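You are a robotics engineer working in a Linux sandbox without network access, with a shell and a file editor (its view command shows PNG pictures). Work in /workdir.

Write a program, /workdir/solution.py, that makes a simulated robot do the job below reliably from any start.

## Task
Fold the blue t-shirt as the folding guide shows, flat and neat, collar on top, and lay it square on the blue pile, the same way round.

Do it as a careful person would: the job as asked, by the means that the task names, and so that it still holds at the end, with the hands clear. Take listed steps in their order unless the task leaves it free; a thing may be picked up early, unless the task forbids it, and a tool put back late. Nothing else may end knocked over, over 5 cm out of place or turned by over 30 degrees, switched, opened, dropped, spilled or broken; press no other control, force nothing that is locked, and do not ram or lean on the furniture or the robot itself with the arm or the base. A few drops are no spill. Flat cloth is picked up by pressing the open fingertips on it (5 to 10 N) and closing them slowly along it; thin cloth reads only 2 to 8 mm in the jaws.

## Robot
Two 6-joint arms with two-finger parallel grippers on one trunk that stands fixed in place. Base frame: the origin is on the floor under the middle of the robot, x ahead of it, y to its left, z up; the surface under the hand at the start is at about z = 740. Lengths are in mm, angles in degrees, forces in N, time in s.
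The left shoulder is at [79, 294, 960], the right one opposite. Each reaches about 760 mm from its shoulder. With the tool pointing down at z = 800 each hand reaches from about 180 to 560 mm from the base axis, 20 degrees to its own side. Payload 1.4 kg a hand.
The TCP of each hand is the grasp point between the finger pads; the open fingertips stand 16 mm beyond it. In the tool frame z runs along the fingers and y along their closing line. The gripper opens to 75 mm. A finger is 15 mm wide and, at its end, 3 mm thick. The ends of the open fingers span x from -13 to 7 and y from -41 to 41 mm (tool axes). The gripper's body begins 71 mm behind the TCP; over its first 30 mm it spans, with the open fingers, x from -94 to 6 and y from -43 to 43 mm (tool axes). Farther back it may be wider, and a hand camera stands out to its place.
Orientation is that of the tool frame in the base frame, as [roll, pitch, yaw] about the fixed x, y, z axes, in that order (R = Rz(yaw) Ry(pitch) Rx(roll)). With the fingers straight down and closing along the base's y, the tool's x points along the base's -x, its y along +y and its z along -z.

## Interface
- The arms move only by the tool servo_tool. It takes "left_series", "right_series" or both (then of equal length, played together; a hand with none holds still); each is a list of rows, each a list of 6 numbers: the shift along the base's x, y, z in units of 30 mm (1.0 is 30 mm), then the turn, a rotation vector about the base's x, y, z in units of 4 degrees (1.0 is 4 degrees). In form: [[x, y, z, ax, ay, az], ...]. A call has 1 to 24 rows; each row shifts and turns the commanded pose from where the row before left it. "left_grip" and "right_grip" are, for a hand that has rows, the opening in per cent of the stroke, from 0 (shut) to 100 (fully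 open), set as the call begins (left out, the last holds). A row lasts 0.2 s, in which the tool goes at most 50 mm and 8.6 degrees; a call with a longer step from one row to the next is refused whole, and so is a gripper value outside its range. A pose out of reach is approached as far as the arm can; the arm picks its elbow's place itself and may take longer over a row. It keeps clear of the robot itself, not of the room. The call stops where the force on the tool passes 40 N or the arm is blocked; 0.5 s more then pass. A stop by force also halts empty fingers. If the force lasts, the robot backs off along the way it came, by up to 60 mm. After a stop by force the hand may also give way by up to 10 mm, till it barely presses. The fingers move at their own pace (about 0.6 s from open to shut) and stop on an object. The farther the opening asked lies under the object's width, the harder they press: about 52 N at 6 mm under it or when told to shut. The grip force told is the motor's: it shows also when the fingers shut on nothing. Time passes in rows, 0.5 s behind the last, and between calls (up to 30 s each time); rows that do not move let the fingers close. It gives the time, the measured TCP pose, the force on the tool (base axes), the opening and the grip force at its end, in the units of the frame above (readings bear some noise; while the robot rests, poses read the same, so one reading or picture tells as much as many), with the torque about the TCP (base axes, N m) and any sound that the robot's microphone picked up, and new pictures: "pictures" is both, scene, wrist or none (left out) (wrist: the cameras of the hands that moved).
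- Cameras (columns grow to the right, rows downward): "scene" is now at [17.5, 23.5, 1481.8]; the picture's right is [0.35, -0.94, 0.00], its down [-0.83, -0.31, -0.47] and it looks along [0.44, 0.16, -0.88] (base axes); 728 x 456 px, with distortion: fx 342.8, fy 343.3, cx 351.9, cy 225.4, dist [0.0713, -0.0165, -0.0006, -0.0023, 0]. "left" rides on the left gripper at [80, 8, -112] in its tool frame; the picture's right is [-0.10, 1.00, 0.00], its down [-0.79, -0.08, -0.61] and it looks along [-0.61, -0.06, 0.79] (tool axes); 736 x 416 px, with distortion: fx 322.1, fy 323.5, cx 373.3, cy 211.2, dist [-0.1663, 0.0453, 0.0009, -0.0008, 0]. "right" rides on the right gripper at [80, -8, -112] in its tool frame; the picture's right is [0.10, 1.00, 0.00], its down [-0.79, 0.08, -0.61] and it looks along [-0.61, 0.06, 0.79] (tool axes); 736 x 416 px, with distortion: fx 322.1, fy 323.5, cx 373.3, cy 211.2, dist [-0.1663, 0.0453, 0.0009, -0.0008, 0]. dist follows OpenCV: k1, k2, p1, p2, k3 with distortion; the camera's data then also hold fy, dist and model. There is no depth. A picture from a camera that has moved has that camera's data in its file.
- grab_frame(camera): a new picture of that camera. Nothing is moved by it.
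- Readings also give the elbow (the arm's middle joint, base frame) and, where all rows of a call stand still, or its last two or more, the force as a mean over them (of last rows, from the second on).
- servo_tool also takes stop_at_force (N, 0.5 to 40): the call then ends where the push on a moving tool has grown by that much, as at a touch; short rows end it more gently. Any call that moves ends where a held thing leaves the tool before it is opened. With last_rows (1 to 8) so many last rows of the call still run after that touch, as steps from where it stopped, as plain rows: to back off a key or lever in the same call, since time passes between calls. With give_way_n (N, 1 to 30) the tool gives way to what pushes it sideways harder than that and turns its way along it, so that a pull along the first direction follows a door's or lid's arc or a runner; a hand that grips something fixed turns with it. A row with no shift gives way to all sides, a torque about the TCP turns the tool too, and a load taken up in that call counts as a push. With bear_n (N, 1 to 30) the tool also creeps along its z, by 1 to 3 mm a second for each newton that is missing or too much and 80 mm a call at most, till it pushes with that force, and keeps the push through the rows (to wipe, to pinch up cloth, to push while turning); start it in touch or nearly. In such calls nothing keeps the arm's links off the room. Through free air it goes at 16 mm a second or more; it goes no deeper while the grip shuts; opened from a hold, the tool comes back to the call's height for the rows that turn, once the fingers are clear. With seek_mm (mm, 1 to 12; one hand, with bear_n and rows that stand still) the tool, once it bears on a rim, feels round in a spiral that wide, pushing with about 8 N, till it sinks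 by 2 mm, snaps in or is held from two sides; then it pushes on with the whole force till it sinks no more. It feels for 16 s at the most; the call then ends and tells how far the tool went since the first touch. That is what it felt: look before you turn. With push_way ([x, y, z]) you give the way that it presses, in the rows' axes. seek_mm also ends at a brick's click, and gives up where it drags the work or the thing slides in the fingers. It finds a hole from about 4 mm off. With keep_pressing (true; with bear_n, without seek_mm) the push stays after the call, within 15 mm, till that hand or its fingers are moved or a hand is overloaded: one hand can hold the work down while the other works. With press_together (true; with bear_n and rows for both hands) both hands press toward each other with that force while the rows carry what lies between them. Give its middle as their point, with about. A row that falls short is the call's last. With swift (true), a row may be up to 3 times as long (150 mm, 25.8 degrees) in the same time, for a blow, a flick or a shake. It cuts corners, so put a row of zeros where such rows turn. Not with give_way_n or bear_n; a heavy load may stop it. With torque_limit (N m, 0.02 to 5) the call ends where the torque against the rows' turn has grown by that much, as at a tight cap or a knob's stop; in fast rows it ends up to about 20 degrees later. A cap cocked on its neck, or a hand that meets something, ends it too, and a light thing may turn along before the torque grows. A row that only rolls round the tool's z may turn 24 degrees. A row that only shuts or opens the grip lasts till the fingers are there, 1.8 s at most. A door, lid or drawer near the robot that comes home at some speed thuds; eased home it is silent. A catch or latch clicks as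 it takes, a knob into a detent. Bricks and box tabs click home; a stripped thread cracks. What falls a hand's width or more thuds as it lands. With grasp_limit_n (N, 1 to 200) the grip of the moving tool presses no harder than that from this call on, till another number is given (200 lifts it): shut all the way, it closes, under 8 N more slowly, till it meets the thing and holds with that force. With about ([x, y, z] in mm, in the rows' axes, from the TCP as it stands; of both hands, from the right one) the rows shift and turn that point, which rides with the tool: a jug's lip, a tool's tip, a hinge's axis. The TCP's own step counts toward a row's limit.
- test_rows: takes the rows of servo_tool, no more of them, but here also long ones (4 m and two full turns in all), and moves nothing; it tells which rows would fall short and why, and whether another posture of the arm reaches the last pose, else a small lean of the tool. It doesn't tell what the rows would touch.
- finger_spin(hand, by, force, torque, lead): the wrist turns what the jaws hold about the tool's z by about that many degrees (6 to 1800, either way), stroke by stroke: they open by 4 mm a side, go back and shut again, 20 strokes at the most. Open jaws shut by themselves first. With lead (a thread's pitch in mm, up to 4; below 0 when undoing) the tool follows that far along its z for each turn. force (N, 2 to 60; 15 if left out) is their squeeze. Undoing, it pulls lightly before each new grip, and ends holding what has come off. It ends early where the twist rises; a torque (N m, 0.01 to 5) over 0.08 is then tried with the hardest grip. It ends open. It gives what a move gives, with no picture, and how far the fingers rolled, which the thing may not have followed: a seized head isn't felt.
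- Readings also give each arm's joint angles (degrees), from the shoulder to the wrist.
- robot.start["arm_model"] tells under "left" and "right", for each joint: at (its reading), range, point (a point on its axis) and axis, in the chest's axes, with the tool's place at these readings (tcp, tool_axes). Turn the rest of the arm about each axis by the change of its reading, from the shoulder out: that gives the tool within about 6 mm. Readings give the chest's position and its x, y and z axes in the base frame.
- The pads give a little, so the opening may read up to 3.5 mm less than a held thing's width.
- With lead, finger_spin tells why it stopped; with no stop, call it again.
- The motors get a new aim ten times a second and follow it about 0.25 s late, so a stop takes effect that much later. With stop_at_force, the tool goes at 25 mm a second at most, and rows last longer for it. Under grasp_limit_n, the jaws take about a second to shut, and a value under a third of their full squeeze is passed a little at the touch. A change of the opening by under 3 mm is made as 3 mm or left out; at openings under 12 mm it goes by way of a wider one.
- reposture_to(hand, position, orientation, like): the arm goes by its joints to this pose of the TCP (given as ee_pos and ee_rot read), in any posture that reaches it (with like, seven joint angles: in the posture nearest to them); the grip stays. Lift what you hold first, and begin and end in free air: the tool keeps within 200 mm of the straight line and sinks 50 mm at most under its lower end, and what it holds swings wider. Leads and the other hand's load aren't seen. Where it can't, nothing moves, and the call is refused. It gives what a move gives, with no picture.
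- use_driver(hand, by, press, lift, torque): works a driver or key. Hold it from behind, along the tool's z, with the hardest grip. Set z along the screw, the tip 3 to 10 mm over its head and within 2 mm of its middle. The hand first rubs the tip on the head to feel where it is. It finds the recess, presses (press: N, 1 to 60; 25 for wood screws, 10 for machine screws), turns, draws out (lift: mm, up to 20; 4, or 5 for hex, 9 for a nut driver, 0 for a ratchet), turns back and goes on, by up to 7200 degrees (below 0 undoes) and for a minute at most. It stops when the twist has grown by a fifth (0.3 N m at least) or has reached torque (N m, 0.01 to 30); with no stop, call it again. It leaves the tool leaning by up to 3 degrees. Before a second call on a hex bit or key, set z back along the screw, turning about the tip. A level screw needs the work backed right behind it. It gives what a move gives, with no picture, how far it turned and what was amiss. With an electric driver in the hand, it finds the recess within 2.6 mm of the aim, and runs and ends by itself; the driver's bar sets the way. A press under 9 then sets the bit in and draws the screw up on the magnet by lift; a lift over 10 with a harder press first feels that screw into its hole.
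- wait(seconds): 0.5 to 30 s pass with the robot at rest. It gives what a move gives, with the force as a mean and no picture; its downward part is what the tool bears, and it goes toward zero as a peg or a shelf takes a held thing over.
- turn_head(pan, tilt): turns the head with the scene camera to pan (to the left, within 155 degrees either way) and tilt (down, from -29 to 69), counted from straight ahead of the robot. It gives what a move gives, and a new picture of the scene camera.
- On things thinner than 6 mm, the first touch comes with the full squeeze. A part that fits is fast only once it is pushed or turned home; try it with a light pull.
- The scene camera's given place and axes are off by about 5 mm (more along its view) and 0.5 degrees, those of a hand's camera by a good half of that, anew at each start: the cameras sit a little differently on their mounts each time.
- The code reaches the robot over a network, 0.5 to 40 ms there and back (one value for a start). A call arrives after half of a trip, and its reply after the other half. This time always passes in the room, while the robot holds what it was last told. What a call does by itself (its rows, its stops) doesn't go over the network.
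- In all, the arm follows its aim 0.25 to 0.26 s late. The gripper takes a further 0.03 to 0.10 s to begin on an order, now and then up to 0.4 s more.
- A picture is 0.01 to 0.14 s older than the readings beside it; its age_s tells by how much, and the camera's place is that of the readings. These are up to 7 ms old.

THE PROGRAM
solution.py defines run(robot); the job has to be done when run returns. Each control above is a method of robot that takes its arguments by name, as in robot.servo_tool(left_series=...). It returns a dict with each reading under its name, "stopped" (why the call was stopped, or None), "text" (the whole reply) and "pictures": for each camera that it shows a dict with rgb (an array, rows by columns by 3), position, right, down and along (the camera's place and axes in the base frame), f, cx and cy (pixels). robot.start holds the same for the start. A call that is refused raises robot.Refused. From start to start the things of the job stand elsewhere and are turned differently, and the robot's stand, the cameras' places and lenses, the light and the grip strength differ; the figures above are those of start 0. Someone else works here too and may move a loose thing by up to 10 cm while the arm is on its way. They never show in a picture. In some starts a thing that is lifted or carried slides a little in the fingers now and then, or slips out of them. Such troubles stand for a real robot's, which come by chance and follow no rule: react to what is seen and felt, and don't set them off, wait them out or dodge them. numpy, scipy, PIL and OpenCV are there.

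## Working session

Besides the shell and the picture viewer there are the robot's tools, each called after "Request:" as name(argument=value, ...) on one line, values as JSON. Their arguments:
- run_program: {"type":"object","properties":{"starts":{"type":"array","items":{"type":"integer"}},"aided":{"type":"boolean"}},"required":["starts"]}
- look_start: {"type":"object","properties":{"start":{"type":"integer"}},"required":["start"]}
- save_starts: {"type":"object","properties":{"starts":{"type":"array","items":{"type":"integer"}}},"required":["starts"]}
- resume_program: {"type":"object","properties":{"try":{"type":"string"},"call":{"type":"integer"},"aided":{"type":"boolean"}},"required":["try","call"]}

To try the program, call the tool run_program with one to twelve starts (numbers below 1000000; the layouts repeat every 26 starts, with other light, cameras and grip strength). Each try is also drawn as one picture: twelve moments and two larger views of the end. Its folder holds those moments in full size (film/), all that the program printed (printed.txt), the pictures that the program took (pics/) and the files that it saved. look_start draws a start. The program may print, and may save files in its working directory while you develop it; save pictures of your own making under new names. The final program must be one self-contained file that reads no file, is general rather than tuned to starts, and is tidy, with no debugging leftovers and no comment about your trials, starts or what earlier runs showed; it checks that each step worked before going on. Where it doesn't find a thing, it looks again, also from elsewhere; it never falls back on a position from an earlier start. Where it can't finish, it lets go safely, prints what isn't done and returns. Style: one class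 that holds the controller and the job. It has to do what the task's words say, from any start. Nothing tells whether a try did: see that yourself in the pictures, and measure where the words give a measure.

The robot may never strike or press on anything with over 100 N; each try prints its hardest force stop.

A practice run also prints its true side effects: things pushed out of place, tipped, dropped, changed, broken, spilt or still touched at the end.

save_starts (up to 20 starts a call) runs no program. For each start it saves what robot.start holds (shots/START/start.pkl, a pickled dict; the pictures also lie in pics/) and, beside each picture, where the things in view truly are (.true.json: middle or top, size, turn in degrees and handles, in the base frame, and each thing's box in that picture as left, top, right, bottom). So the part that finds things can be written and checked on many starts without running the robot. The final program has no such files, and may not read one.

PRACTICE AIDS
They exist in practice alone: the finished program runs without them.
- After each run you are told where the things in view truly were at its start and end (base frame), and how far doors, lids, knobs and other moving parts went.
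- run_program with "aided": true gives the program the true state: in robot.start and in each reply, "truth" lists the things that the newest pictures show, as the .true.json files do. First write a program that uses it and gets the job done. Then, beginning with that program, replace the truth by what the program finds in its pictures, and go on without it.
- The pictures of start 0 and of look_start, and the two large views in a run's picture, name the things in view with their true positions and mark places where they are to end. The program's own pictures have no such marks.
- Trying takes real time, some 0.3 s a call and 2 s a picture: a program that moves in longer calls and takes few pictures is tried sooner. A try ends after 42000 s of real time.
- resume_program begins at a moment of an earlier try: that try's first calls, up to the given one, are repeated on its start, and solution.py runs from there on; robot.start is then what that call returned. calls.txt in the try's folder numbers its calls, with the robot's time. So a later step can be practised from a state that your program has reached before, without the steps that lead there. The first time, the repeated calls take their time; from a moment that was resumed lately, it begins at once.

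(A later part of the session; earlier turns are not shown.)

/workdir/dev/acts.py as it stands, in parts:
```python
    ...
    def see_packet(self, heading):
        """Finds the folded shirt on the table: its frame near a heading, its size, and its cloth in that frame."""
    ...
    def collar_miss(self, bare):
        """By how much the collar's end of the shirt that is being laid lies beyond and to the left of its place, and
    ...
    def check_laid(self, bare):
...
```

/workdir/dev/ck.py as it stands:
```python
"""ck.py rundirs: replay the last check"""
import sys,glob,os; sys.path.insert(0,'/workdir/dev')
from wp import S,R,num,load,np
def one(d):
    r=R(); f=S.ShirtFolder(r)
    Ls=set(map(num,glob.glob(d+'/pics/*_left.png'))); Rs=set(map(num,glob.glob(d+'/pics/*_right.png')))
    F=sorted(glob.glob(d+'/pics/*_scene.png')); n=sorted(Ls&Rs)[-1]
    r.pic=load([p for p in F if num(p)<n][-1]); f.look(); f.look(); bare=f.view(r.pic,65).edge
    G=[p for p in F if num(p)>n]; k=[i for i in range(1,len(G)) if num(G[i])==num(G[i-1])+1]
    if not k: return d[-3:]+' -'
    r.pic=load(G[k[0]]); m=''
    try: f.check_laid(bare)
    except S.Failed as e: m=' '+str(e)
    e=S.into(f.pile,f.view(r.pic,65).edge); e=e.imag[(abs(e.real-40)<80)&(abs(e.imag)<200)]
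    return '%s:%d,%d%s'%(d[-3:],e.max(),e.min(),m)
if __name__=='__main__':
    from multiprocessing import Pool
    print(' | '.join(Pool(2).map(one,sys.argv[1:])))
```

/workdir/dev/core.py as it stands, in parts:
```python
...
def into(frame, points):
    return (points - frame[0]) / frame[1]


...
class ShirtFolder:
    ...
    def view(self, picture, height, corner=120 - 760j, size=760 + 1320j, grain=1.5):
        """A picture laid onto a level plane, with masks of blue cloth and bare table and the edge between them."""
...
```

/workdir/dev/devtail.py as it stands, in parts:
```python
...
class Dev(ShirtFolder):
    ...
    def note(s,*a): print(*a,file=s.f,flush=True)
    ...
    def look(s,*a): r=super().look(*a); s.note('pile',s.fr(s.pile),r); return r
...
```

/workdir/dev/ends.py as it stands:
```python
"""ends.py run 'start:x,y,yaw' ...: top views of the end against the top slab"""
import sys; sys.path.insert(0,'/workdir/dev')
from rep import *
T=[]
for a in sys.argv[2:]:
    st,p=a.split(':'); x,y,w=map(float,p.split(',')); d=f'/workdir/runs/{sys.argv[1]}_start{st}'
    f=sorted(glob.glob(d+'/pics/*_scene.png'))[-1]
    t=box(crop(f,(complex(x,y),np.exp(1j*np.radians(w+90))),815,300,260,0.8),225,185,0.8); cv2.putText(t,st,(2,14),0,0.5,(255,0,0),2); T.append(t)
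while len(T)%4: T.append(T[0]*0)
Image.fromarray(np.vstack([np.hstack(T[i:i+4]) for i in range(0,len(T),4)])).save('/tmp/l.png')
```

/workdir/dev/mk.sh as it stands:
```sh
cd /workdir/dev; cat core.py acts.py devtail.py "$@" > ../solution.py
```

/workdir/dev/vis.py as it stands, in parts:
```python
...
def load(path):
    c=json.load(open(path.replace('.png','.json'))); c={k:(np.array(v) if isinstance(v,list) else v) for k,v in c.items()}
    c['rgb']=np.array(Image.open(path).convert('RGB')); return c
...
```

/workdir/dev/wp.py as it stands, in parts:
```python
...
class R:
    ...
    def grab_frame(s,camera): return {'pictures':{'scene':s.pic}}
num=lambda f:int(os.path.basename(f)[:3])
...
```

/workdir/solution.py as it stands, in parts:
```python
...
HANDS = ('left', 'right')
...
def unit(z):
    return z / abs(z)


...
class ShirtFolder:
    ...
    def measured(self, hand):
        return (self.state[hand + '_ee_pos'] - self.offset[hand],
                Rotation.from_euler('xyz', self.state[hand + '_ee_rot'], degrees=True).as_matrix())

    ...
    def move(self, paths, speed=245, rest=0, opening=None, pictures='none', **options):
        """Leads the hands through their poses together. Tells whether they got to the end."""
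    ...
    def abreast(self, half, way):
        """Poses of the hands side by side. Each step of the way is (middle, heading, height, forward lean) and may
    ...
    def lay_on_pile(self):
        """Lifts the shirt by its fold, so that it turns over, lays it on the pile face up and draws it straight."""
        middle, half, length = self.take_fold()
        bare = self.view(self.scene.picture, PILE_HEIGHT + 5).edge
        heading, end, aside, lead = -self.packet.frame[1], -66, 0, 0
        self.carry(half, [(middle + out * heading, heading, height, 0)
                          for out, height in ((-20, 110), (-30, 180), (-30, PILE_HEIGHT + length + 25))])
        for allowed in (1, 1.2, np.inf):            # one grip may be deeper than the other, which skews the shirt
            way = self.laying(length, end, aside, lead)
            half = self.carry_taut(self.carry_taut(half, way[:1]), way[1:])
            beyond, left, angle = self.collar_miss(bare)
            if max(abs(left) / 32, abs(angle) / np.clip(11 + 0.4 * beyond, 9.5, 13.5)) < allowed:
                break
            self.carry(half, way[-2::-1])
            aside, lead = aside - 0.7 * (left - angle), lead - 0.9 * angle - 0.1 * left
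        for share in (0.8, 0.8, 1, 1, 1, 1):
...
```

Request:
run_program(starts=[968,969,970,971,972,973,974,975,976,977,978,984])

```text
start 968: the program ran to its end; ended at 234 s after 174 calls; force stops 0; side effects: none; picture: runs/114_start968/film.png
truly, at the start (base frame, mm): blue t-shirt middle [492.0, -24.0, 742.0], its own corners (two of the hem, then the upper outer ends) [[278.0, -213.0, 742.0], [245.0, 119.0, 742.0], [582.0, 238.0, 743.0], [631.0, -264.0, 743.0]], the middle of its top edge [694.0, -4.0, 742.0], 100% lying open; folded blue t-shirt middle [490.0, -494.0, 792.0], turned -93.0 degrees; folded blue t-shirt middle [493.0, -503.0, 771.0], turned -92.0 degrees; folded blue t-shirt middle [499.0, -499.0, 750.0], turned -94.0 degrees
truly, at the end (base frame, mm): blue t-shirt middle [448.0, -483.0, 817.0], its own corners (two of the hem, then the upper outer ends) [[542.0, -466.0, 807.0], [503.0, -530.0, 807.0], [503.0, -439.0, 823.0], [478.0, -542.0, 823.0]], the middle of its top edge [575.0, -501.0, 804.0], 29% lying open; folded blue t-shirt middle [469.0, -487.0, 792.0], turned -100.0 degrees; folded blue t-shirt middle [472.0, -500.0, 771.0], turned -99.0 degrees; folded blue t-shirt middle [474.0, -502.0, 750.0], turned -99.0 degrees

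start 969: the program ran to its end; ended at 235 s after 171 calls; force stops 0; side effects: none; picture: runs/114_start969/film.png
truly, at the start (base frame, mm): blue t-shirt middle [429.0, 80.0, 742.0], its own corners (two of the hem, then the upper outer ends) [[204.0, -97.0, 742.0], [190.0, 236.0, 742.0], [532.0, 337.0, 743.0], [554.0, -168.0, 743.0]], the middle of its top edge [631.0, 88.0, 742.0], 100% lying open; folded blue t-shirt middle [376.0, -356.0, 792.0], turned -104.0 degrees; folded blue t-shirt middle [377.0, -366.0, 771.0], turned -103.0 degrees; folded blue t-shirt middle [384.0, -359.0, 750.0], turned -105.0 degrees
truly, at the end (base frame, mm): blue t-shirt middle [363.0, -352.0, 817.0], its own corners (two of the hem, then the upper outer ends) [[460.0, -335.0, 807.0], [397.0, -403.0, 811.0], [422.0, -325.0, 823.0], [400.0, -420.0, 811.0]], the middle of its top edge [481.0, -384.0, 804.0], 29% lying open; folded blue t-shirt middle [377.0, -359.0, 792.0], turned -104.0 degrees; folded blue t-shirt middle [379.0, -368.0, 771.0], turned -103.0 degrees; folded blue t-shirt middle [384.0, -367.0, 750.0], turned -104.0 degrees

start 970: the program ran to its end; ended at 242 s after 180 calls; force stops 0; side effects: none; picture: runs/114_start970/film.png
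truly, at the start (base frame, mm): blue t-shirt middle [425.0, 12.0, 742.0], its own corners (two of the hem, then the upper outer ends) [[172.0, -121.0, 742.0], [219.0, 209.0, 742.0], [573.0, 245.0, 743.0], [503.0, -254.0, 743.0]], the middle of its top edge [625.0, -17.0, 742.0], 100% lying open; folded blue t-shirt middle [400.0, -483.0, 792.0], turned -119.0 degrees; folded blue t-shirt middle [398.0, -487.0, 771.0], turned -118.0 degrees; folded blue t-shirt middle [405.0, -483.0, 750.0], turned -120.0 degrees
truly, at the end (base frame, mm): blue t-shirt middle [386.0, -465.0, 817.0], its own corners (two of the hem, then the upper outer ends) [[467.0, -512.0, 807.0], [418.0, -552.0, 807.0], [455.0, -455.0, 818.0], [387.0, -520.0, 816.0]], the middle of its top edge [475.0, -541.0, 804.0], 28% lying open; folded blue t-shirt middle [401.0, -478.0, 792.0], turned -129.0 degrees; folded blue t-shirt middle [398.0, -481.0, 771.0], turned -128.0 degrees; folded blue t-shirt middle [402.0, -482.0, 750.0], turned -127.0 degrees

start 971: the program ran to its end; ended at 307 s after 215 calls; force stops 0; side effects: none; picture: runs/114_start971/film.png
truly, at the start (base frame, mm): blue t-shirt middle [496.0, -63.0, 742.0], its own corners (two of the hem, then the upper outer ends) [[271.0, -238.0, 742.0], [258.0, 94.0, 742.0], [600.0, 194.0, 743.0], [620.0, -311.0, 743.0]], the middle of its top edge [698.0, -55.0, 742.0], 100% lying open; folded blue t-shirt middle [330.0, -359.0, 792.0], turned -99.0 degrees; folded blue t-shirt middle [332.0, -368.0, 771.0], turned -98.0 degrees; folded blue t-shirt middle [338.0, -365.0, 750.0], turned -100.0 degrees
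truly, at the end (base frame, mm): blue t-shirt middle [308.0, -363.0, 815.0], its own corners (two of the hem, then the upper outer ends) [[427.0, -302.0, 810.0], [343.0, -450.0, 809.0], [352.0, -356.0, 815.0], [360.0, -403.0, 809.0]], the middle of its top edge [429.0, -376.0, 804.0], 31% lying open; folded blue t-shirt middle [328.0, -369.0, 792.0], turned -95.0 degrees; folded blue t-shirt middle [333.0, -375.0, 771.0], turned -95.0 degrees; folded blue t-shirt middle [340.0, -372.0, 750.0], turned -95.0 degrees

start 972: the program ran to its end; ended at 246 s after 182 calls; force stops 0; side effects: none; picture: runs/114_start972/film.png
truly, at the start (base frame, mm): blue t-shirt middle [424.0, 65.0, 742.0], its own corners (two of the hem, then the upper outer ends) [[218.0, -132.0, 742.0], [172.0, 198.0, 742.0], [503.0, 331.0, 743.0], [571.0, -168.0, 743.0]], the middle of its top edge [625.0, 93.0, 742.0], 100% lying open; folded blue t-shirt middle [292.0, -367.0, 792.0], turned -91.0 degrees; folded blue t-shirt middle [296.0, -374.0, 771.0], turned -89.0 degrees; folded blue t-shirt middle [301.0, -370.0, 750.0], turned -92.0 degrees; folding guide middle [743.0, -16.0, 873.0], turned -87.0 degrees
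truly, at the end (base frame, mm): blue t-shirt middle [297.0, -363.0, 819.0], its own corners (two of the hem, then the upper outer ends) [[397.0, -324.0, 807.0], [390.0, -413.0, 804.0], [325.0, -309.0, 824.0], [323.0, -434.0, 813.0]], the middle of its top edge [411.0, -357.0, 804.0], 26% lying open; folded blue t-shirt middle [310.0, -355.0, 792.0], turned -92.0 degrees; folded blue t-shirt middle [314.0, -363.0, 771.0], turned -91.0 degrees; folded blue t-shirt middle [319.0, -361.0, 750.0], turned -91.0 degrees

start 973: the program ran to its end; ended at 215 s after 163 calls; force stops 0; side effects: none; picture: runs/114_start973/film.png
truly, at the start (base frame, mm): blue t-shirt middle [480.0, 39.0, 742.0], its own corners (two of the hem, then the upper outer ends) [[244.0, -123.0, 742.0], [251.0, 210.0, 742.0], [600.0, 289.0, 743.0], [589.0, -216.0, 743.0]], the middle of its top edge [682.0, 35.0, 742.0], 100% lying open; folded blue t-shirt middle [410.0, -320.0, 792.0], turned -84.0 degrees; folded blue t-shirt middle [416.0, -321.0, 771.0], turned -83.0 degrees; folded blue t-shirt middle [421.0, -315.0, 750.0], turned -85.0 degrees
truly, at the end (base frame, mm): blue t-shirt middle [386.0, -337.0, 817.0], its own corners (two of the hem, then the upper outer ends) [[477.0, -316.0, 808.0], [461.0, -394.0, 814.0], [435.0, -294.0, 818.0], [417.0, -380.0, 821.0]], the middle of its top edge [504.0, -341.0, 804.0], 28% lying open; folded blue t-shirt middle [406.0, -341.0, 792.0], turned -91.0 degrees; folded blue t-shirt middle [413.0, -346.0, 771.0], turned -89.0 degrees; folded blue t-shirt middle [418.0, -343.0, 750.0], turned -88.0 degrees

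start 974: the program ran to its end; ended at 258 s after 189 calls; force stops 0; side effects: none; picture: runs/114_start974/film.png
truly, at the start (base frame, mm): blue t-shirt middle [435.0, 61.0, 742.0], its own corners (two of the hem, then the upper outer ends) [[248.0, -154.0, 742.0], [171.0, 170.0, 742.0], [487.0, 332.0, 744.0], [605.0, -157.0, 743.0]], the middle of its top edge [632.0, 108.0, 742.0], 100% lying open; folded blue t-shirt middle [418.0, -345.0, 792.0], turned -93.0 degrees; folded blue t-shirt middle [421.0, -354.0, 771.0], turned -92.0 degrees; folded blue t-shirt middle [427.0, -350.0, 750.0], turned -95.0 degrees
truly, at the end (base frame, mm): blue t-shirt middle [408.0, -364.0, 814.0], its own corners (two of the hem, then the upper outer ends) [[494.0, -316.0, 807.0], [493.0, -467.0, 765.0], [488.0, -337.0, 809.0], [455.0, -406.0, 808.0]], the middle of its top edge [518.0, -345.0, 804.0], 29% lying open; folded blue t-shirt middle [423.0, -355.0, 792.0], turned -90.0 degrees; folded blue t-shirt middle [429.0, -360.0, 771.0], turned -89.0 degrees; folded blue t-shirt middle [435.0, -357.0, 750.0], turned -88.0 degrees

start 975: the program ran to its end; ended at 230 s after 178 calls; force stops 0; side effects: none; picture: runs/114_start975/film.png
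truly, at the start (base frame, mm): blue t-shirt middle [482.0, -13.0, 742.0], its own corners (two of the hem, then the upper outer ends) [[258.0, -190.0, 742.0], [242.0, 143.0, 742.0], [584.0, 245.0, 743.0], [608.0, -259.0, 743.0]], the middle of its top edge [684.0, -3.0, 742.0], 100% lying open; folded blue t-shirt middle [482.0, -486.0, 792.0], turned -83.0 degrees; folded blue t-shirt middle [489.0, -487.0, 771.0], turned -82.0 degrees; folded blue t-shirt middle [494.0, -481.0, 750.0], turned -85.0 degrees
truly, at the end (base frame, mm): blue t-shirt middle [456.0, -480.0, 814.0], its own corners (two of the hem, then the upper outer ends) [[525.0, -426.0, 807.0], [528.0, -540.0, 809.0], [494.0, -438.0, 815.0], [509.0, -526.0, 824.0]], the middle of its top edge [583.0, -470.0, 804.0], 30% lying open; folded blue t-shirt middle [485.0, -476.0, 792.0], turned -85.0 degrees; folded blue t-shirt middle [492.0, -477.0, 771.0], turned -85.0 degrees; folded blue t-shirt middle [496.0, -474.0, 750.0], turned -83.0 degrees

start 976: the program ran to its end; ended at 255 s after 191 calls; force stops 0; side effects: none; picture: runs/114_start976/film.png
truly, at the start (base frame, mm): blue t-shirt middle [412.0, 140.0, 742.0], its own corners (two of the hem, then the upper outer ends) [[175.0, -19.0, 742.0], [186.0, 314.0, 742.0], [535.0, 388.0, 743.0], [519.0, -116.0, 743.0]], the middle of its top edge [615.0, 133.0, 742.0], 100% lying open; folded blue t-shirt middle [417.0, -363.0, 792.0], turned -76.0 degrees; folded blue t-shirt middle [424.0, -363.0, 771.0], turned -75.0 degrees; folded blue t-shirt middle [428.0, -356.0, 750.0], turned -78.0 degrees
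truly, at the end (base frame, mm): blue t-shirt middle [393.0, -382.0, 817.0], its own corners (two of the hem, then the upper outer ends) [[473.0, -314.0, 808.0], [479.0, -384.0, 810.0], [443.0, -325.0, 823.0], [432.0, -419.0, 822.0]], the middle of its top edge [510.0, -381.0, 804.0], 27% lying open; folded blue t-shirt middle [412.0, -382.0, 792.0], turned -83.0 degrees; folded blue t-shirt middle [419.0, -384.0, 771.0], turned -82.0 degrees; folded blue t-shirt middle [423.0, -380.0, 750.0], turned -80.0 degrees

start 977: the program ran to its end; ended at 257 s after 183 calls; force stops 0; side effects: none; picture: runs/114_start977/film.png
truly, at the start (base frame, mm): blue t-shirt middle [448.0, 32.0, 742.0], its own corners (two of the hem, then the upper outer ends) [[259.0, -182.0, 742.0], [184.0, 142.0, 742.0], [502.0, 304.0, 743.0], [616.0, -188.0, 743.0]], the middle of its top edge [645.0, 78.0, 742.0], 100% lying open; folded blue t-shirt middle [306.0, -451.0, 792.0], turned -93.0 degrees; folded blue t-shirt middle [309.0, -460.0, 771.0], turned -92.0 degrees; folded blue t-shirt middle [314.0, -456.0, 750.0], turned -94.0 degrees; folding guide middle [777.0, -96.0, 873.0], turned -90.0 degrees
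truly, at the end (base frame, mm): blue t-shirt middle [288.0, -443.0, 814.0], its own corners (two of the hem, then the upper outer ends) [[386.0, -420.0, 807.0], [354.0, -514.0, 806.0], [339.0, -398.0, 821.0], [334.0, -486.0, 812.0]], the middle of its top edge [409.0, -456.0, 804.0], 30% lying open; folded blue t-shirt middle [305.0, -441.0, 792.0], turned -95.0 degrees; folded blue t-shirt middle [308.0, -451.0, 771.0], turned -94.0 degrees; folded blue t-shirt middle [313.0, -449.0, 750.0], turned -93.0 degrees

start 978: the program ran to its end; ended at 259 s after 190 calls; force stops 0; side effects: none; picture: runs/114_start978/film.png
truly, at the start (base frame, mm): blue t-shirt middle [464.0, 58.0, 742.0], its own corners (two of the hem, then the upper outer ends) [[225.0, -100.0, 742.0], [238.0, 233.0, 742.0], [588.0, 305.0, 743.0], [568.0, -199.0, 743.0]], the middle of its top edge [666.0, 50.0, 742.0], 100% lying open; folded blue t-shirt middle [330.0, -466.0, 792.0], turned -81.0 degrees; folded blue t-shirt middle [336.0, -467.0, 771.0], turned -80.0 degrees; folded blue t-shirt middle [341.0, -461.0, 750.0], turned -83.0 degrees
truly, at the end (base frame, mm): blue t-shirt middle [294.0, -460.0, 817.0], its own corners (two of the hem, then the upper outer ends) [[359.0, -410.0, 807.0], [385.0, -502.0, 806.0], [378.0, -437.0, 803.0], [348.0, -487.0, 812.0]], the middle of its top edge [416.0, -430.0, 804.0], 29% lying open; folded blue t-shirt middle [317.0, -453.0, 792.0], turned -84.0 degrees; folded blue t-shirt middle [324.0, -451.0, 771.0], turned -83.0 degrees; folded blue t-shirt middle [329.0, -451.0, 750.0], turned -81.0 degrees

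start 984: the program ran to its end; ended at 354 s after 286 calls; force stops 0; side effects: none; picture: runs/114_start984/film.png
truly, at the start (base frame, mm): blue t-shirt middle [492.0, -5.0, 742.0], its own corners (two of the hem, then the upper outer ends) [[291.0, -208.0, 742.0], [235.0, 120.0, 742.0], [562.0, 263.0, 743.0], [647.0, -234.0, 743.0]], the middle of its top edge [691.0, 30.0, 742.0], 100% lying open; folded blue t-shirt middle [465.0, -432.0, 792.0], turned -125.0 degrees
truly, at the end (base frame, mm): blue t-shirt middle [430.0, -427.0, 817.0], its own corners (two of the hem, then the upper outer ends) [[519.0, -456.0, 816.0], [484.0, -501.0, 813.0], [495.0, -392.0, 826.0], [440.0, -489.0, 825.0]], the middle of its top edge [534.0, -486.0, 804.0], 27% lying open; folded blue t-shirt middle [448.0, -435.0, 792.0], turned -118.0 degrees; folded blue t-shirt middle [449.0, -437.0, 771.0], turned -117.0 degrees; folded blue t-shirt middle [450.0, -437.0, 750.0], turned -114.0 degrees
```

```bash
cd /workdir/dev; python3 ends.py 114 968:469,-487,-100 969:377,-359,-104 970:401,-478,-129 971:328,-369,-95 972:310,-355,-92 973:406,-341,-91 974:423,-355,-90 975:485,-476,-85 976:412,-382,-83 977:305,-441,-95 978:317,-453,-84 984:448,-435,-118; python3 ck.py ../runs/114_* 2>&1 | tail -13
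```

```text
968:100,-96 | 969:95,-96 | 970:97,-96 | 971:108,-103 | 972:93,-100 | 973:97,-97 | 974:103,-115 | 975:102,-104 | 976:101,-100 | 977:96,-105 | 978:99,-109 | 984:104,-88
```

View /tmp/l.png

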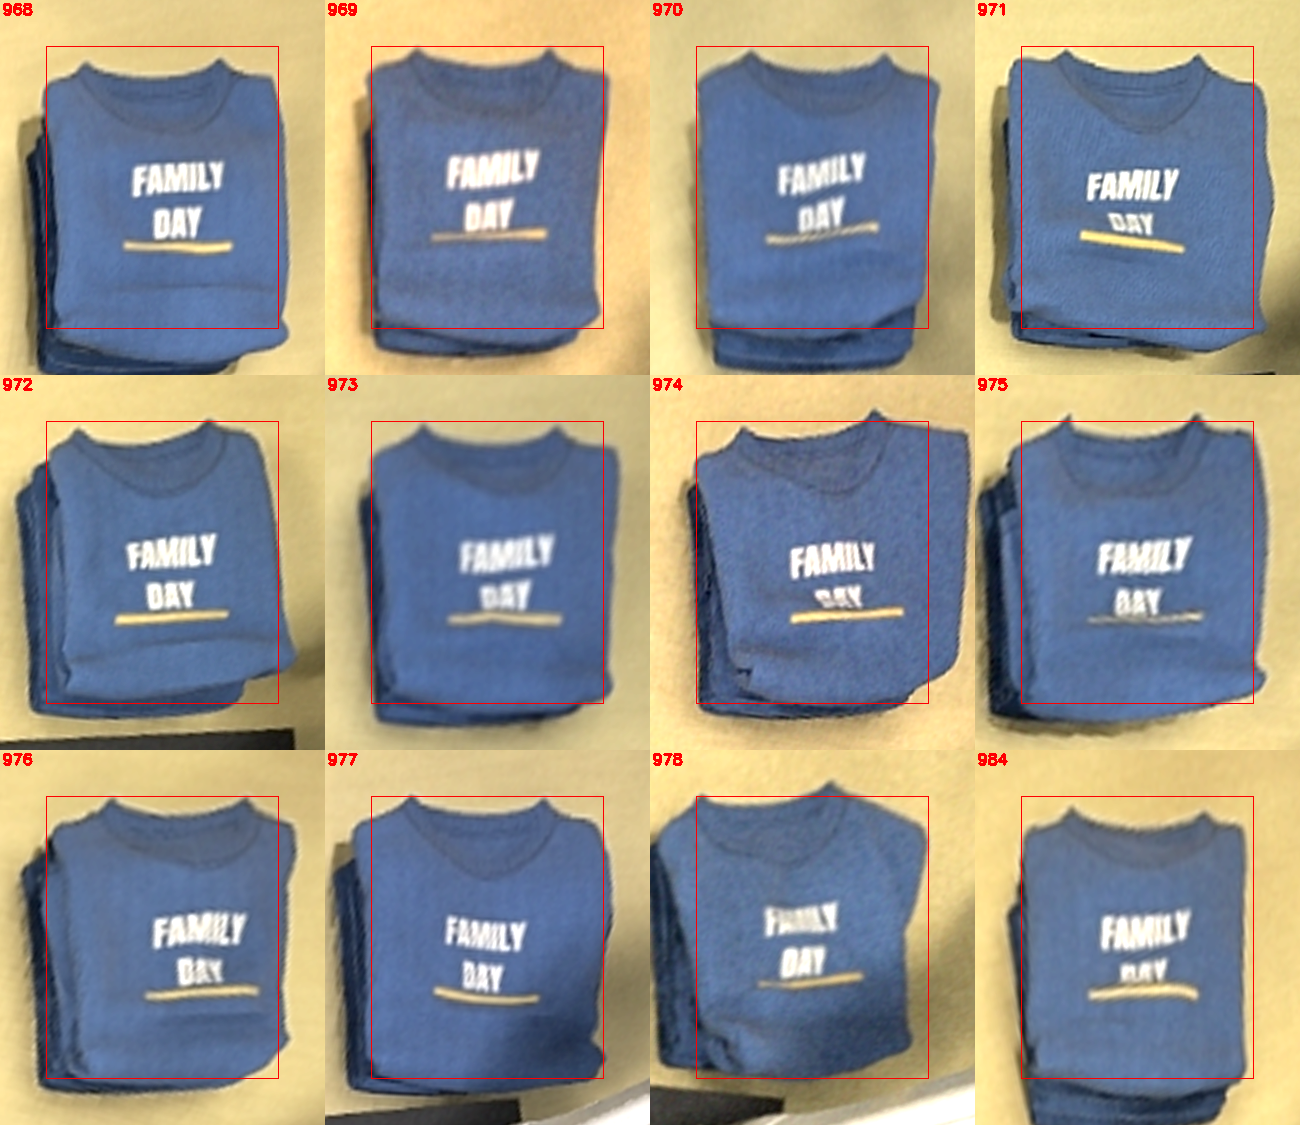

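```bash
cd /workdir/dev; python3 ua.py ../runs/114_start9{74,78,71,69}; python3 ul.py ../runs/114_start9{74,78,71,69}; for s in 974 978 971; do echo $s; awk '{t=$2; printf "%s%.1f ", ($4=="grab_frame"?"\nG"$1"@"$2":":""), t-p; p=t}' ../runs/114_start$s/calls.txt | tail -16 | awk 'NF>8'; ls ../runs/114_start$s/film | tr '\n' ' '; done
```

```text
974 400,-201 9 171:10,10,14 176:4,-3,12 178:-2,-4,10 180:-5,-5,9 182:-5,-5,9 184:-5,-6,8 186:-6,-7,8 190:-6,-5,8 191:-6,-5,8
978 305,-174 -1 184:-1,4,12 188:-6,-5,7 192:-5,-5,6 193:-6,-5,6
971 326,-190 -3 210:6,12,4 212:8,10,2 214:4,7,-2 216:-1,5,-4 218:-3,2,-4 222:-3,4,-4 223:-3,4,-4
969 372,-192 5 163:6,3,5 165:9,-1,1 167:4,-2,-2 169:1,-1,-2 173:1,0,-2 174:1,0,-2
974
G131@181.4:0.2 4.9 1.2 0.7 0.8 0.8 0.7 0.7 1.2 0.9 0.7 1.5 0.9 2.9 3.1 0.8 3.5 
G168@229.4:0.6 3.9 1.6 0.7 0.8 0.7 0.8 2.5 0.8 0.7 0.8 0.7 0.8 2.5 0.8 0.7 0.8 0.7 2.4 1.7 4.1 
00_0s.png 01_25s.png 02_51s.png 03_79s.png 04_106s.png 05_131s.png 06_156s.png 07_181s.png 08_217s.png 09_222s.png 10_242s.png 11_258s.png 978
G85@116.5:0.0 4.4 1.0 0.8 0.7 0.8 0.7 0.8 0.7 0.7 0.8 1.2 0.7 0.8 0.7 1.3 1.0 1.9 
G140@186.8:0.1 5.1 1.2 0.7 0.8 0.7 0.8 1.1 0.8 0.7 0.8 1.4 1.0 2.8 2.8 0.8 0.8 0.9 3.4 0.7 0.8 
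G170@230.1:0.5 3.9 1.7 0.8 0.7 0.8 0.7 0.7 3.0 0.7 0.8 0.7 0.8 2.7 0.7 0.8 0.7 2.8 1.7 4.0 
00_0s.png 01_16s.png 02_46s.png 03_63s.png 04_80s.png 05_102s.png 06_131s.png 07_158s.png 08_177s.png 09_197s.png 10_242s.png 11_259s.png 971
G126@195.9:0.1 4.2 0.8 0.7 0.7 0.8 0.7 5.3 1.0 2.7 
G162@240.5:0.1 4.6 1.0 0.7 0.8 0.7 0.7 0.8 0.7 1.2 0.7 0.7 0.7 1.8 0.9 2.9 3.0 0.8 0.7 1.1 0.8 3.3 
G197@281.3:0.5 3.9 1.7 0.8 2.5 0.8 0.8 0.7 0.7 0.8 2.3 0.7 0.8 0.7 0.7 2.4 1.7 3.9 
00_0s.png 01_27s.png 02_63s.png 03_89s.png 04_118s.png 05_153s.png 06_185s.png 07_229s.png 08_269s.png 09_273s.png 10_281s.png 11_307s.png 
```

View /tmp/l.png

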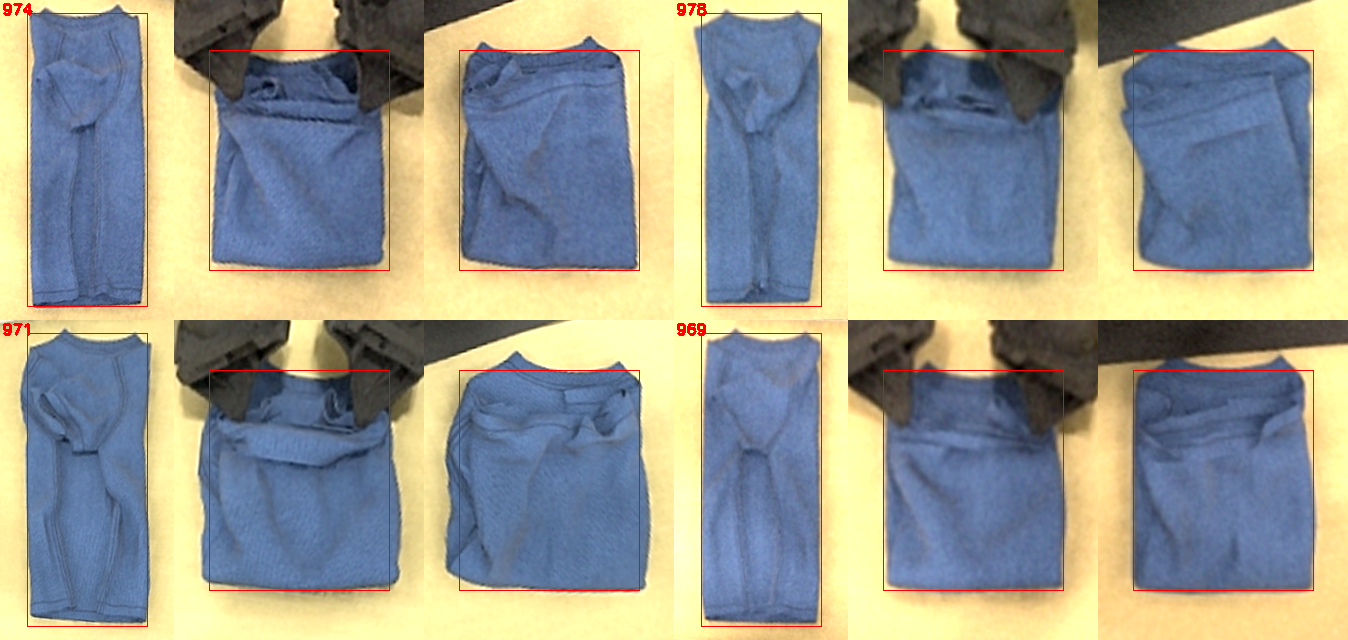

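View /tmp/a.png

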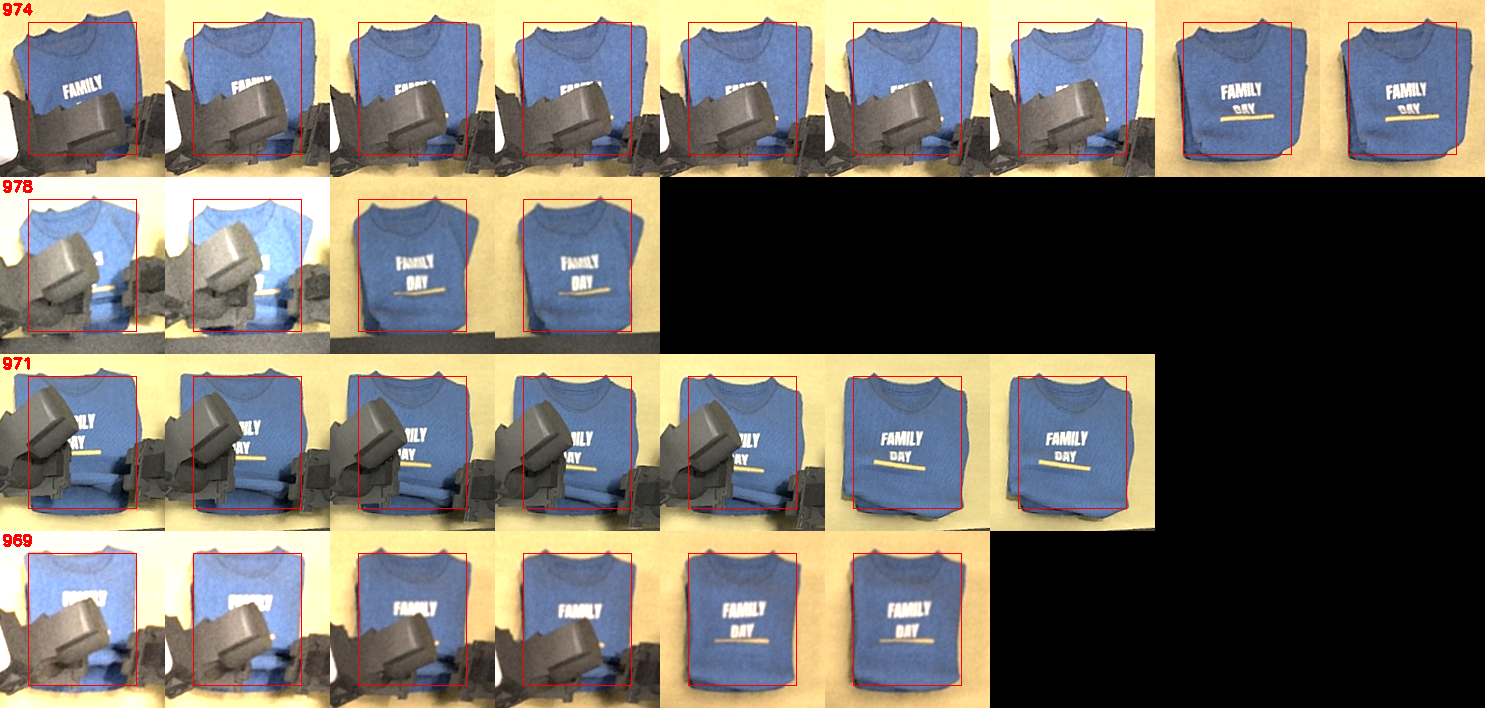

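```bash
cd /workdir/dev; cat > ly.py <<'E'
"""ly.py dirs: packet features, the misses while laying, re-lays, and the outcome"""
import sys,glob,os,pickle; sys.path.insert(0,'/workdir/dev')
from wp import S,R,num,load,np
def one(d):
  try:
    r=R(); f=S.ShirtFolder(r)
    Ls=set(map(num,glob.glob(d+'/pics/*_left.png'))); Rs=set(map(num,glob.glob(d+'/pics/*_right.png')))
    F=sorted(glob.glob(d+'/pics/*_scene.png')); n=sorted(Ls&Rs)[-1]
    r.pic=load([p for p in F if num(p)<n][-1]); f.look(); f.see_packet(-1); bare=f.view(r.pic,65).edge; P=f.pile
    c=f.packet.cloth; slant=c.real[abs(c.imag-62)<5].min()-c.real[abs(c.imag+62)<5].min()
    tips=[max(c[(s*c.imag>25)],key=lambda p:p.real) for s in (1,-1)]
    G=[p for p in F if num(p)>n]; k=[i for i in range(1,len(G)) if num(G[i])==num(G[i-1])+1]
    if not k: return None
    M=[]
    for p in G[:k[0]]: r.pic=load(p); M.append((num(p),)+tuple(int(round(v)) for v in f.collar_miss(bare)))
    relay=[i for i in range(1,len(M)-1) if M[i][0]-M[i-1][0]>2]
    try: f.check_laid(bare)
    except S.Failed: pass
    e=S.into(P,f.view(r.pic,70).edge); e=e[abs(e.imag)<200]
    pr=[(int(e.imag[abs(e.real-u)<5].max(initial=0)),int(e.imag[abs(e.real-u)<5].min(initial=0))) for u in (-70,0,65)]
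    return dict(d=d[-12:-9]+'/'+d[-3:],pile=P,packet=f.packet.frame,slant=slant,tips=tips,M=M,relay=relay,pr=pr,up=f.uppermost)
  except Exception as e: return None
def show(x):
    M=x['M']; t=x['tips']; m=lambda v:'%3d,%3d,%3d'%v[1:]
    print(x['d'],'%d %3d'%(x['pile'][0].real,np.angle(x['pile'][1],deg=True)),'sl%3d neck%3d,%3d'%(x['slant'],(t[0]+t[1]).imag/2,np.angle((t[0]-t[1])/1j,deg=True)),'|',m(M[0]),*['RE '+m(M[i]) for i in x['relay']],'| end',m(M[-1]),'w',x['pr'][2][0]-x['pr'][2][1],'R',x['pr'][0][1],'up %d'%x['up'][0].imag)
if __name__=='__main__':
    from multiprocessing import Pool
    res=[x for x in Pool(2).map(one,sys.argv[1:]) if x]; pickle.dump(res,open('/tmp/ly.pkl','wb'))
    for x in sorted(res,key=lambda x:x['M'][0][3]): show(x)
E
timeout 570 python3 ly.py ../runs/{100,101,105,108,110,111,114}_start*
```

```text
100/914 403   8 sl  0 neck  6,  0 |  16,-13,-14 RE  13,  3,  3 | end   6, -2, -3 w 206 R -95 up -20
108/966 401   2 sl  6 neck-24, -8 |  19,-13,-14 RE  12, -1,-12 | end   2, -1,  2 w 187 R -104 up 14
110/923 431   6 sl  2 neck-18, -1 |  11,-13,-14 RE   7, 12,  3 | end  -1, -2, -3 w 207 R -87 up 9
108/953 328  -2 sl -7 neck  6,  0 |  18,  6,-13 RE  14, 16, -5 | end  -1, 11,-12 w 241 R -105 up -24
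111/963 437  11 sl  6 neck -1, -4 |   7,-11,-11 | end  -4, -7,  1 w 188 R -96 up -10
100/862 407   4 sl  2 neck  4, -2 |  15,-12, -9 | end   6, -1,  0 w 202 R -102 up -16
111/961 324   3 sl  4 neck 13,  0 |  13,-13, -9 | end   9, -7, -1 w 195 R -103 up -30
100/758 406   5 sl -4 neck  7,  0 |  16,-23, -8 | end -10,-13,  0 w 203 R -100 up -17
105/936 419   8 sl  2 neck-13,  0 |   6, -7, -8 | end   3, -1,  4 w 192 R -99 up -4
105/935 320   2 sl -3 neck  0,  0 |   5,-14, -6 | end   9, -6, -1 w 190 R -96 up -7
111/967 425  11 sl  1 neck -1, -1 |   7,-16, -6 | end  -2, -5,  2 w 203 R -98 up -7
110/941 436  11 sl  0 neck  0,  0 |   4, -7, -5 | end   1, -5, -2 w 200 R -97 up -13
110/953 330  -2 sl  0 neck  0, -1 |  13,-14, -5 | end  -1, -4, -1 w 205 R -96 up -13
100/884 417   9 sl  0 neck  0,  2 |   5, -8, -4 | end   4,  0,  0 w 186 R -91 up 1
101/927 320  -3 sl  2 neck -3,  0 |   3, 11, -4 | end  -1, -1, -5 w 191 R -79 up -3
105/937 439   8 sl  0 neck  5, -1 |   7,-12, -4 | end   0, -3, -3 w 205 R -103 up -21
108/962 419   6 sl -4 neck -6, -3 |  11,-10, -4 | end   5,  0,  1 w 188 R -87 up -6
100/780 424   8 sl -2 neck -6, -3 |   7, -6, -3 | end   3, -4, -2 w 187 R -85 up 1
101/923 444   7 sl  9 neck -7, -2 |  11,-10, -3 | end   1, -2,  0 w 205 R -93 up 5
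105/941 429   9 sl  3 neck  0, -1 |   4,-12, -3 | end   4,  1, -1 w 191 R -93 up 0
114/975 444   9 sl  3 neck  4, -4 |  11,-13, -3 | end  -3, -3,  1 w 195 R -95 up -5
114/976 389  -1 sl  4 neck  7,  0 |   3, -9, -3 | end  -3, -3,  1 w 192 R -86 up -15
100/919 324  -3 sl -7 neck -1,  0 |   7,  8, -2 | end  -3,  3, -7 w 208 R -83 up -6
101/930 309  -5 sl  1 neck  5, -1 |   6, -2, -2 | end  -1, -1, -1 w 182 R -86 up -16
108/951 315   1 sl  8 neck  1, -2 |   5,-11, -2 | end  -1, -2,  1 w 185 R -93 up -1
114/973 395   1 sl -3 neck  0,  0 |   7, -3, -2 | end  -2,  0, -2 w 193 R -83 up -3
101/924 375  -8 sl  0 neck -2,  0 |   6, -7, -1 | end  -4,  1,  1 w 191 R -86 up -4
101/925 328  -1 sl  5 neck  6, -1 |   8,  6, -1 | end  -6, -5, -3 w 201 R -96 up -10
101/929 325   5 sl  3 neck -5, -4 |   8,-11, -1 | end  -3, -4, -1 w 201 R -95 up -10
111/955 332   3 sl -1 neck -4, -4 |   5, -9, -1 | end   1, -2,  3 w 197 R -95 up -5
100/918 395  12 sl  3 neck  0,  0 |   9, -5,  0 | end  -2, -1,  1 w 197 R -87 up -5
108/946 321  -1 sl  0 neck  1, -1 |  11,  0,  0 | end  -3, -1, -1 w 183 R -97 up -12
110/932 436   5 sl -1 neck  7,  0 |   8, -5,  0 | end   1, -1,  2 w 184 R -91 up -9
110/949 421   9 sl  2 neck -5,  0 |   8,  7,  0 | end  -1, -3, -4 w 195 R -89 up 1
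111/959 316  -2 sl  4 neck  0, -4 |  10, -1,  0 | end  -2,  0,  1 w 195 R -95 up -7
114/977 319  -1 sl -1 neck  0,  1 |   6,  2,  0 | end   1, -2, -2 w 196 R -92 up -6
114/984 440   3 sl -2 neck  0, -3 |  13,  5,  0 | end  -1,  1,  0 w 180 R -88 up -7
101/926 304  -5 sl  4 neck-11,  0 |   9,  5,  1 | end  -1,  3,  3 w 177 R -76 up 13
105/934 338  -8 sl  8 neck -7,  1 |   7, 13,  1 | end  -3,  6, -2 w 200 R -92 up -16
105/938 441  18 sl  8 neck -1, -4 |   8,-13,  1 | end   2, -3,  3 w 198 R -93 up 3
105/943 376   1 sl -3 neck  3,  0 |   5,  5,  1 | end  -5,  2, -5 w 194 R -89 up -13
111/964 426  15 sl -2 neck -1, -2 |   6, -2,  1 | end   2, -5, -2 w 198 R -90 up -3
100/903 318  -2 sl  0 neck  1, -1 |   7,-18,  2 | end  -1, -1,  4 w 202 R -95 up -8
108/947 391  -1 sl  1 neck  2,  0 |   9,  3,  2 | end  -1,  2, -1 w 185 R -88 up -17
108/992 404   3 sl 15 neck-21, -7 |   8, -4,  2 | end  -4,  2,  2 w 185 R -89 up 21
110/938 434  17 sl  6 neck  0, -1 |   7,  0,  2 | end   4,  0, -2 w 194 R -89 up -7
110/944 404   1 sl  0 neck  1,  0 |   7, -1,  2 | end   0, -1,  2 w 182 R -96 up -4
111/965 317   6 sl -2 neck  7,  0 |   8,  6,  2 | end  -3,  2, -4 w 184 R -81 up -3
114/972 320  -5 sl  8 neck -1,  0 |   5, -6,  2 | end  -3, -5,  4 w 180 R -105 up -5
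100/906 468  17 sl -4 neck  3, -1 |   8,  0,  3 | end  -1, -1,  0 w 184 R -81 up 3
100/920 322  -6 sl -1 neck  0,  0 |   7,  4,  3 | end  -1,  4, -1 w 190 R -89 up -3
101/922 398   1 sl -6 neck  5,  0 |   4, 10,  3 | end  -2,  4,  2 w 183 R -96 up -8
108/949 441   8 sl  4 neck-11, -1 |   7, -4,  3 | end  -3,  0,  2 w 279 R -195 up 17
108/950 366  -2 sl  0 neck -2,  0 |   2, 10,  3 | end  -2,  6, -1 w 182 R -80 up 1
111/957 362   3 sl -1 neck  0,  0 |   5,  7,  3 | end   2, -2,  2 w 187 R -99 up -7
114/968 449  11 sl  0 neck -8, -6 |   3, -1,  3 | end   2,  0,  0 w 187 R -92 up -6
114/970 422  -1 sl  3 neck  4,  0 |   1,  3,  3 | end  -3,  0,  1 w 189 R -90 up -2
114/971 326  -3 sl  5 neck-18, -5 |   7, 13,  3 | end  -3,  4, -4 w 205 R -91 up 3
101/933 316  -3 sl  0 neck -6, -2 |   3,  4,  4 | end   2,  1, -2 w 195 R -90 up -3
105/928 437  17 sl  6 neck -7,  0 |   9,  0,  4 | end  -1,  1,  2 w 186 R -83 up 0
110/952 310  -3 sl -7 neck  7, -1 |  -6,-15,  4 | end  -7, -3,  4 w 199 R -92 up -6
101/931 367   4 sl  0 neck -3,  0 |  10, 14,  5 | end  -3,  2, -1 w 179 R -88 up 0
105/939 325   5 sl -3 neck  6, -1 |  10, 11,  5 | end  -1,  5,  1 w 184 R -81 up 0
110/946 323  -8 sl -3 neck  0,  0 |   5,  7,  5 | end  -4, -2,  0 w 182 R -89 up -5
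111/956 313  -4 sl -1 neck  0,  0 |   5,  6,  5 | end  -2,  2,  2 w 172 R -79 up 0
114/969 372   5 sl  0 neck -6, -1 |   6,  4,  5 | end   1, -1, -2 w 187 R -82 up -2
108/945 322   2 sl  0 neck  0, -2 |   9, 10,  6 | end  -2,  3, -3 w 203 R -80 up -4
111/960 337  -8 sl  1 neck -4,  2 |   7, 11,  6 | end  -2,  4, -1 w 214 R -96 up -3
100/898 373  -1 sl  3 neck  6,  0 |   9, 12,  7 | end  -5,  1,  1 w 176 R -82 up -9
101/932 485  17 sl  1 neck  7,  0 |   9,  0,  7 | end   0, -1,  1 w 180 R -82 up 1
105/942 453   9 sl -5 neck -1, -3 |   9, 14,  7 | end  -1,  3, -1 w 188 R -86 up -3
105/944 412   1 sl  3 neck -2,  0 |   8, 10,  7 | end  -3,  1,  1 w 203 R -83 up -3
110/900 306  -2 sl -1 neck -3, -1 |  -4,  3,  7 | end  -6,  3,  6 w 191 R -90 up 3
110/942 460   9 sl -5 neck -8, -5 |   9, 16,  7 | end  -3,  4, -1 w 191 R -77 up 3
111/954 440  13 sl -1 neck -5, -3 |  11,  8,  8 | end  -1,  3,  4 w 200 R -89 up 0
108/948 399   3 sl  0 neck -4, -1 |   9,  6,  9 | end  -3,  0,  4 w 184 R -85 up 4
108/952 310  -5 sl  0 neck  0, -1 |  -4, -2, 11 | end  -6, -2,  8 w 203 R -95 up -7
100/900 304  -3 sl  0 neck -1, -2 |  -1, 10, 12 | end  -8,  7,  8 w 194 R -90 up 7
114/978 305  -1 sl  4 neck  1,  0 |  -3,  5, 12 RE  -7, -5,  6 | end  -6, -5,  6 w 208 R -87 up -9
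114/974 400   9 sl  5 neck 12,  3 |  11, 11, 14 RE   4, -3, 12 | end  -6, -6,  7 w 216 R -102 up -9
```

```bash
cd /workdir/dev; cat > p12.py <<'E'
class Exp(Dev):
    pause=True
    def peek(s,tag):
        r=s.robot.grab_frame(camera='scene'); T=r['truth']; t=[x for x in T if x['name']=='blue t-shirt']
        L,R=[s.measured(h)[0] for h in HANDS]; m=complex(*(L+R)[:2]/2); fr=(m,-1j*unit(complex(*(L-R)[:2])))
        def f(p): q=into(fr,complex(*p[:2])); return '%d,%d,%d'%(q.real,q.imag,p[2]-740)
        if t: t=t[0]; s.note('PEEK',tag,'h %d span %d'%((L+R)[2]/2-740,np.linalg.norm(L-R)),'| own',*map(f,t['own_corners']),'| neck',f(t['neck']),'| corners',*map(f,t['corners']))
        else: s.note('PEEK',tag,'unseen')
    def take_fold(s):
        r=super().take_fold()
        pickle.dump({**{k:getattr(s,k) for k in ('offset','aim','shirt','packet','pile','home','pile_height','halves','uppermost')},'held':r,'scene':SimpleNamespace(picture=s.scene.picture)},open('held_%03d.pkl'%s.n,'wb'))
        s.peek('held'); s.on=True
        return r
    on=False
    def carry(s,half,way):
        if not s.on: return super().carry(half,way)
        for part in ([[w] for w in way] if s.pause and len(way)==5 else [way]):
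            s.move(s.abreast(half,part),speed=150,pictures='wrist' if len(way)>1 else 'none'); s.peek('carry')
def run(robot):
    b=Exp(robot); b.put_pile_back=lambda:None; b.run()
E
sh mk.sh p12.py; sed -i 's/for allowed in (1, 1.2, np.inf):/for allowed in (np.inf,):/' ../solution.py; grep -c "allowed in (np.inf,)" ../solution.py
```

```text
1
```

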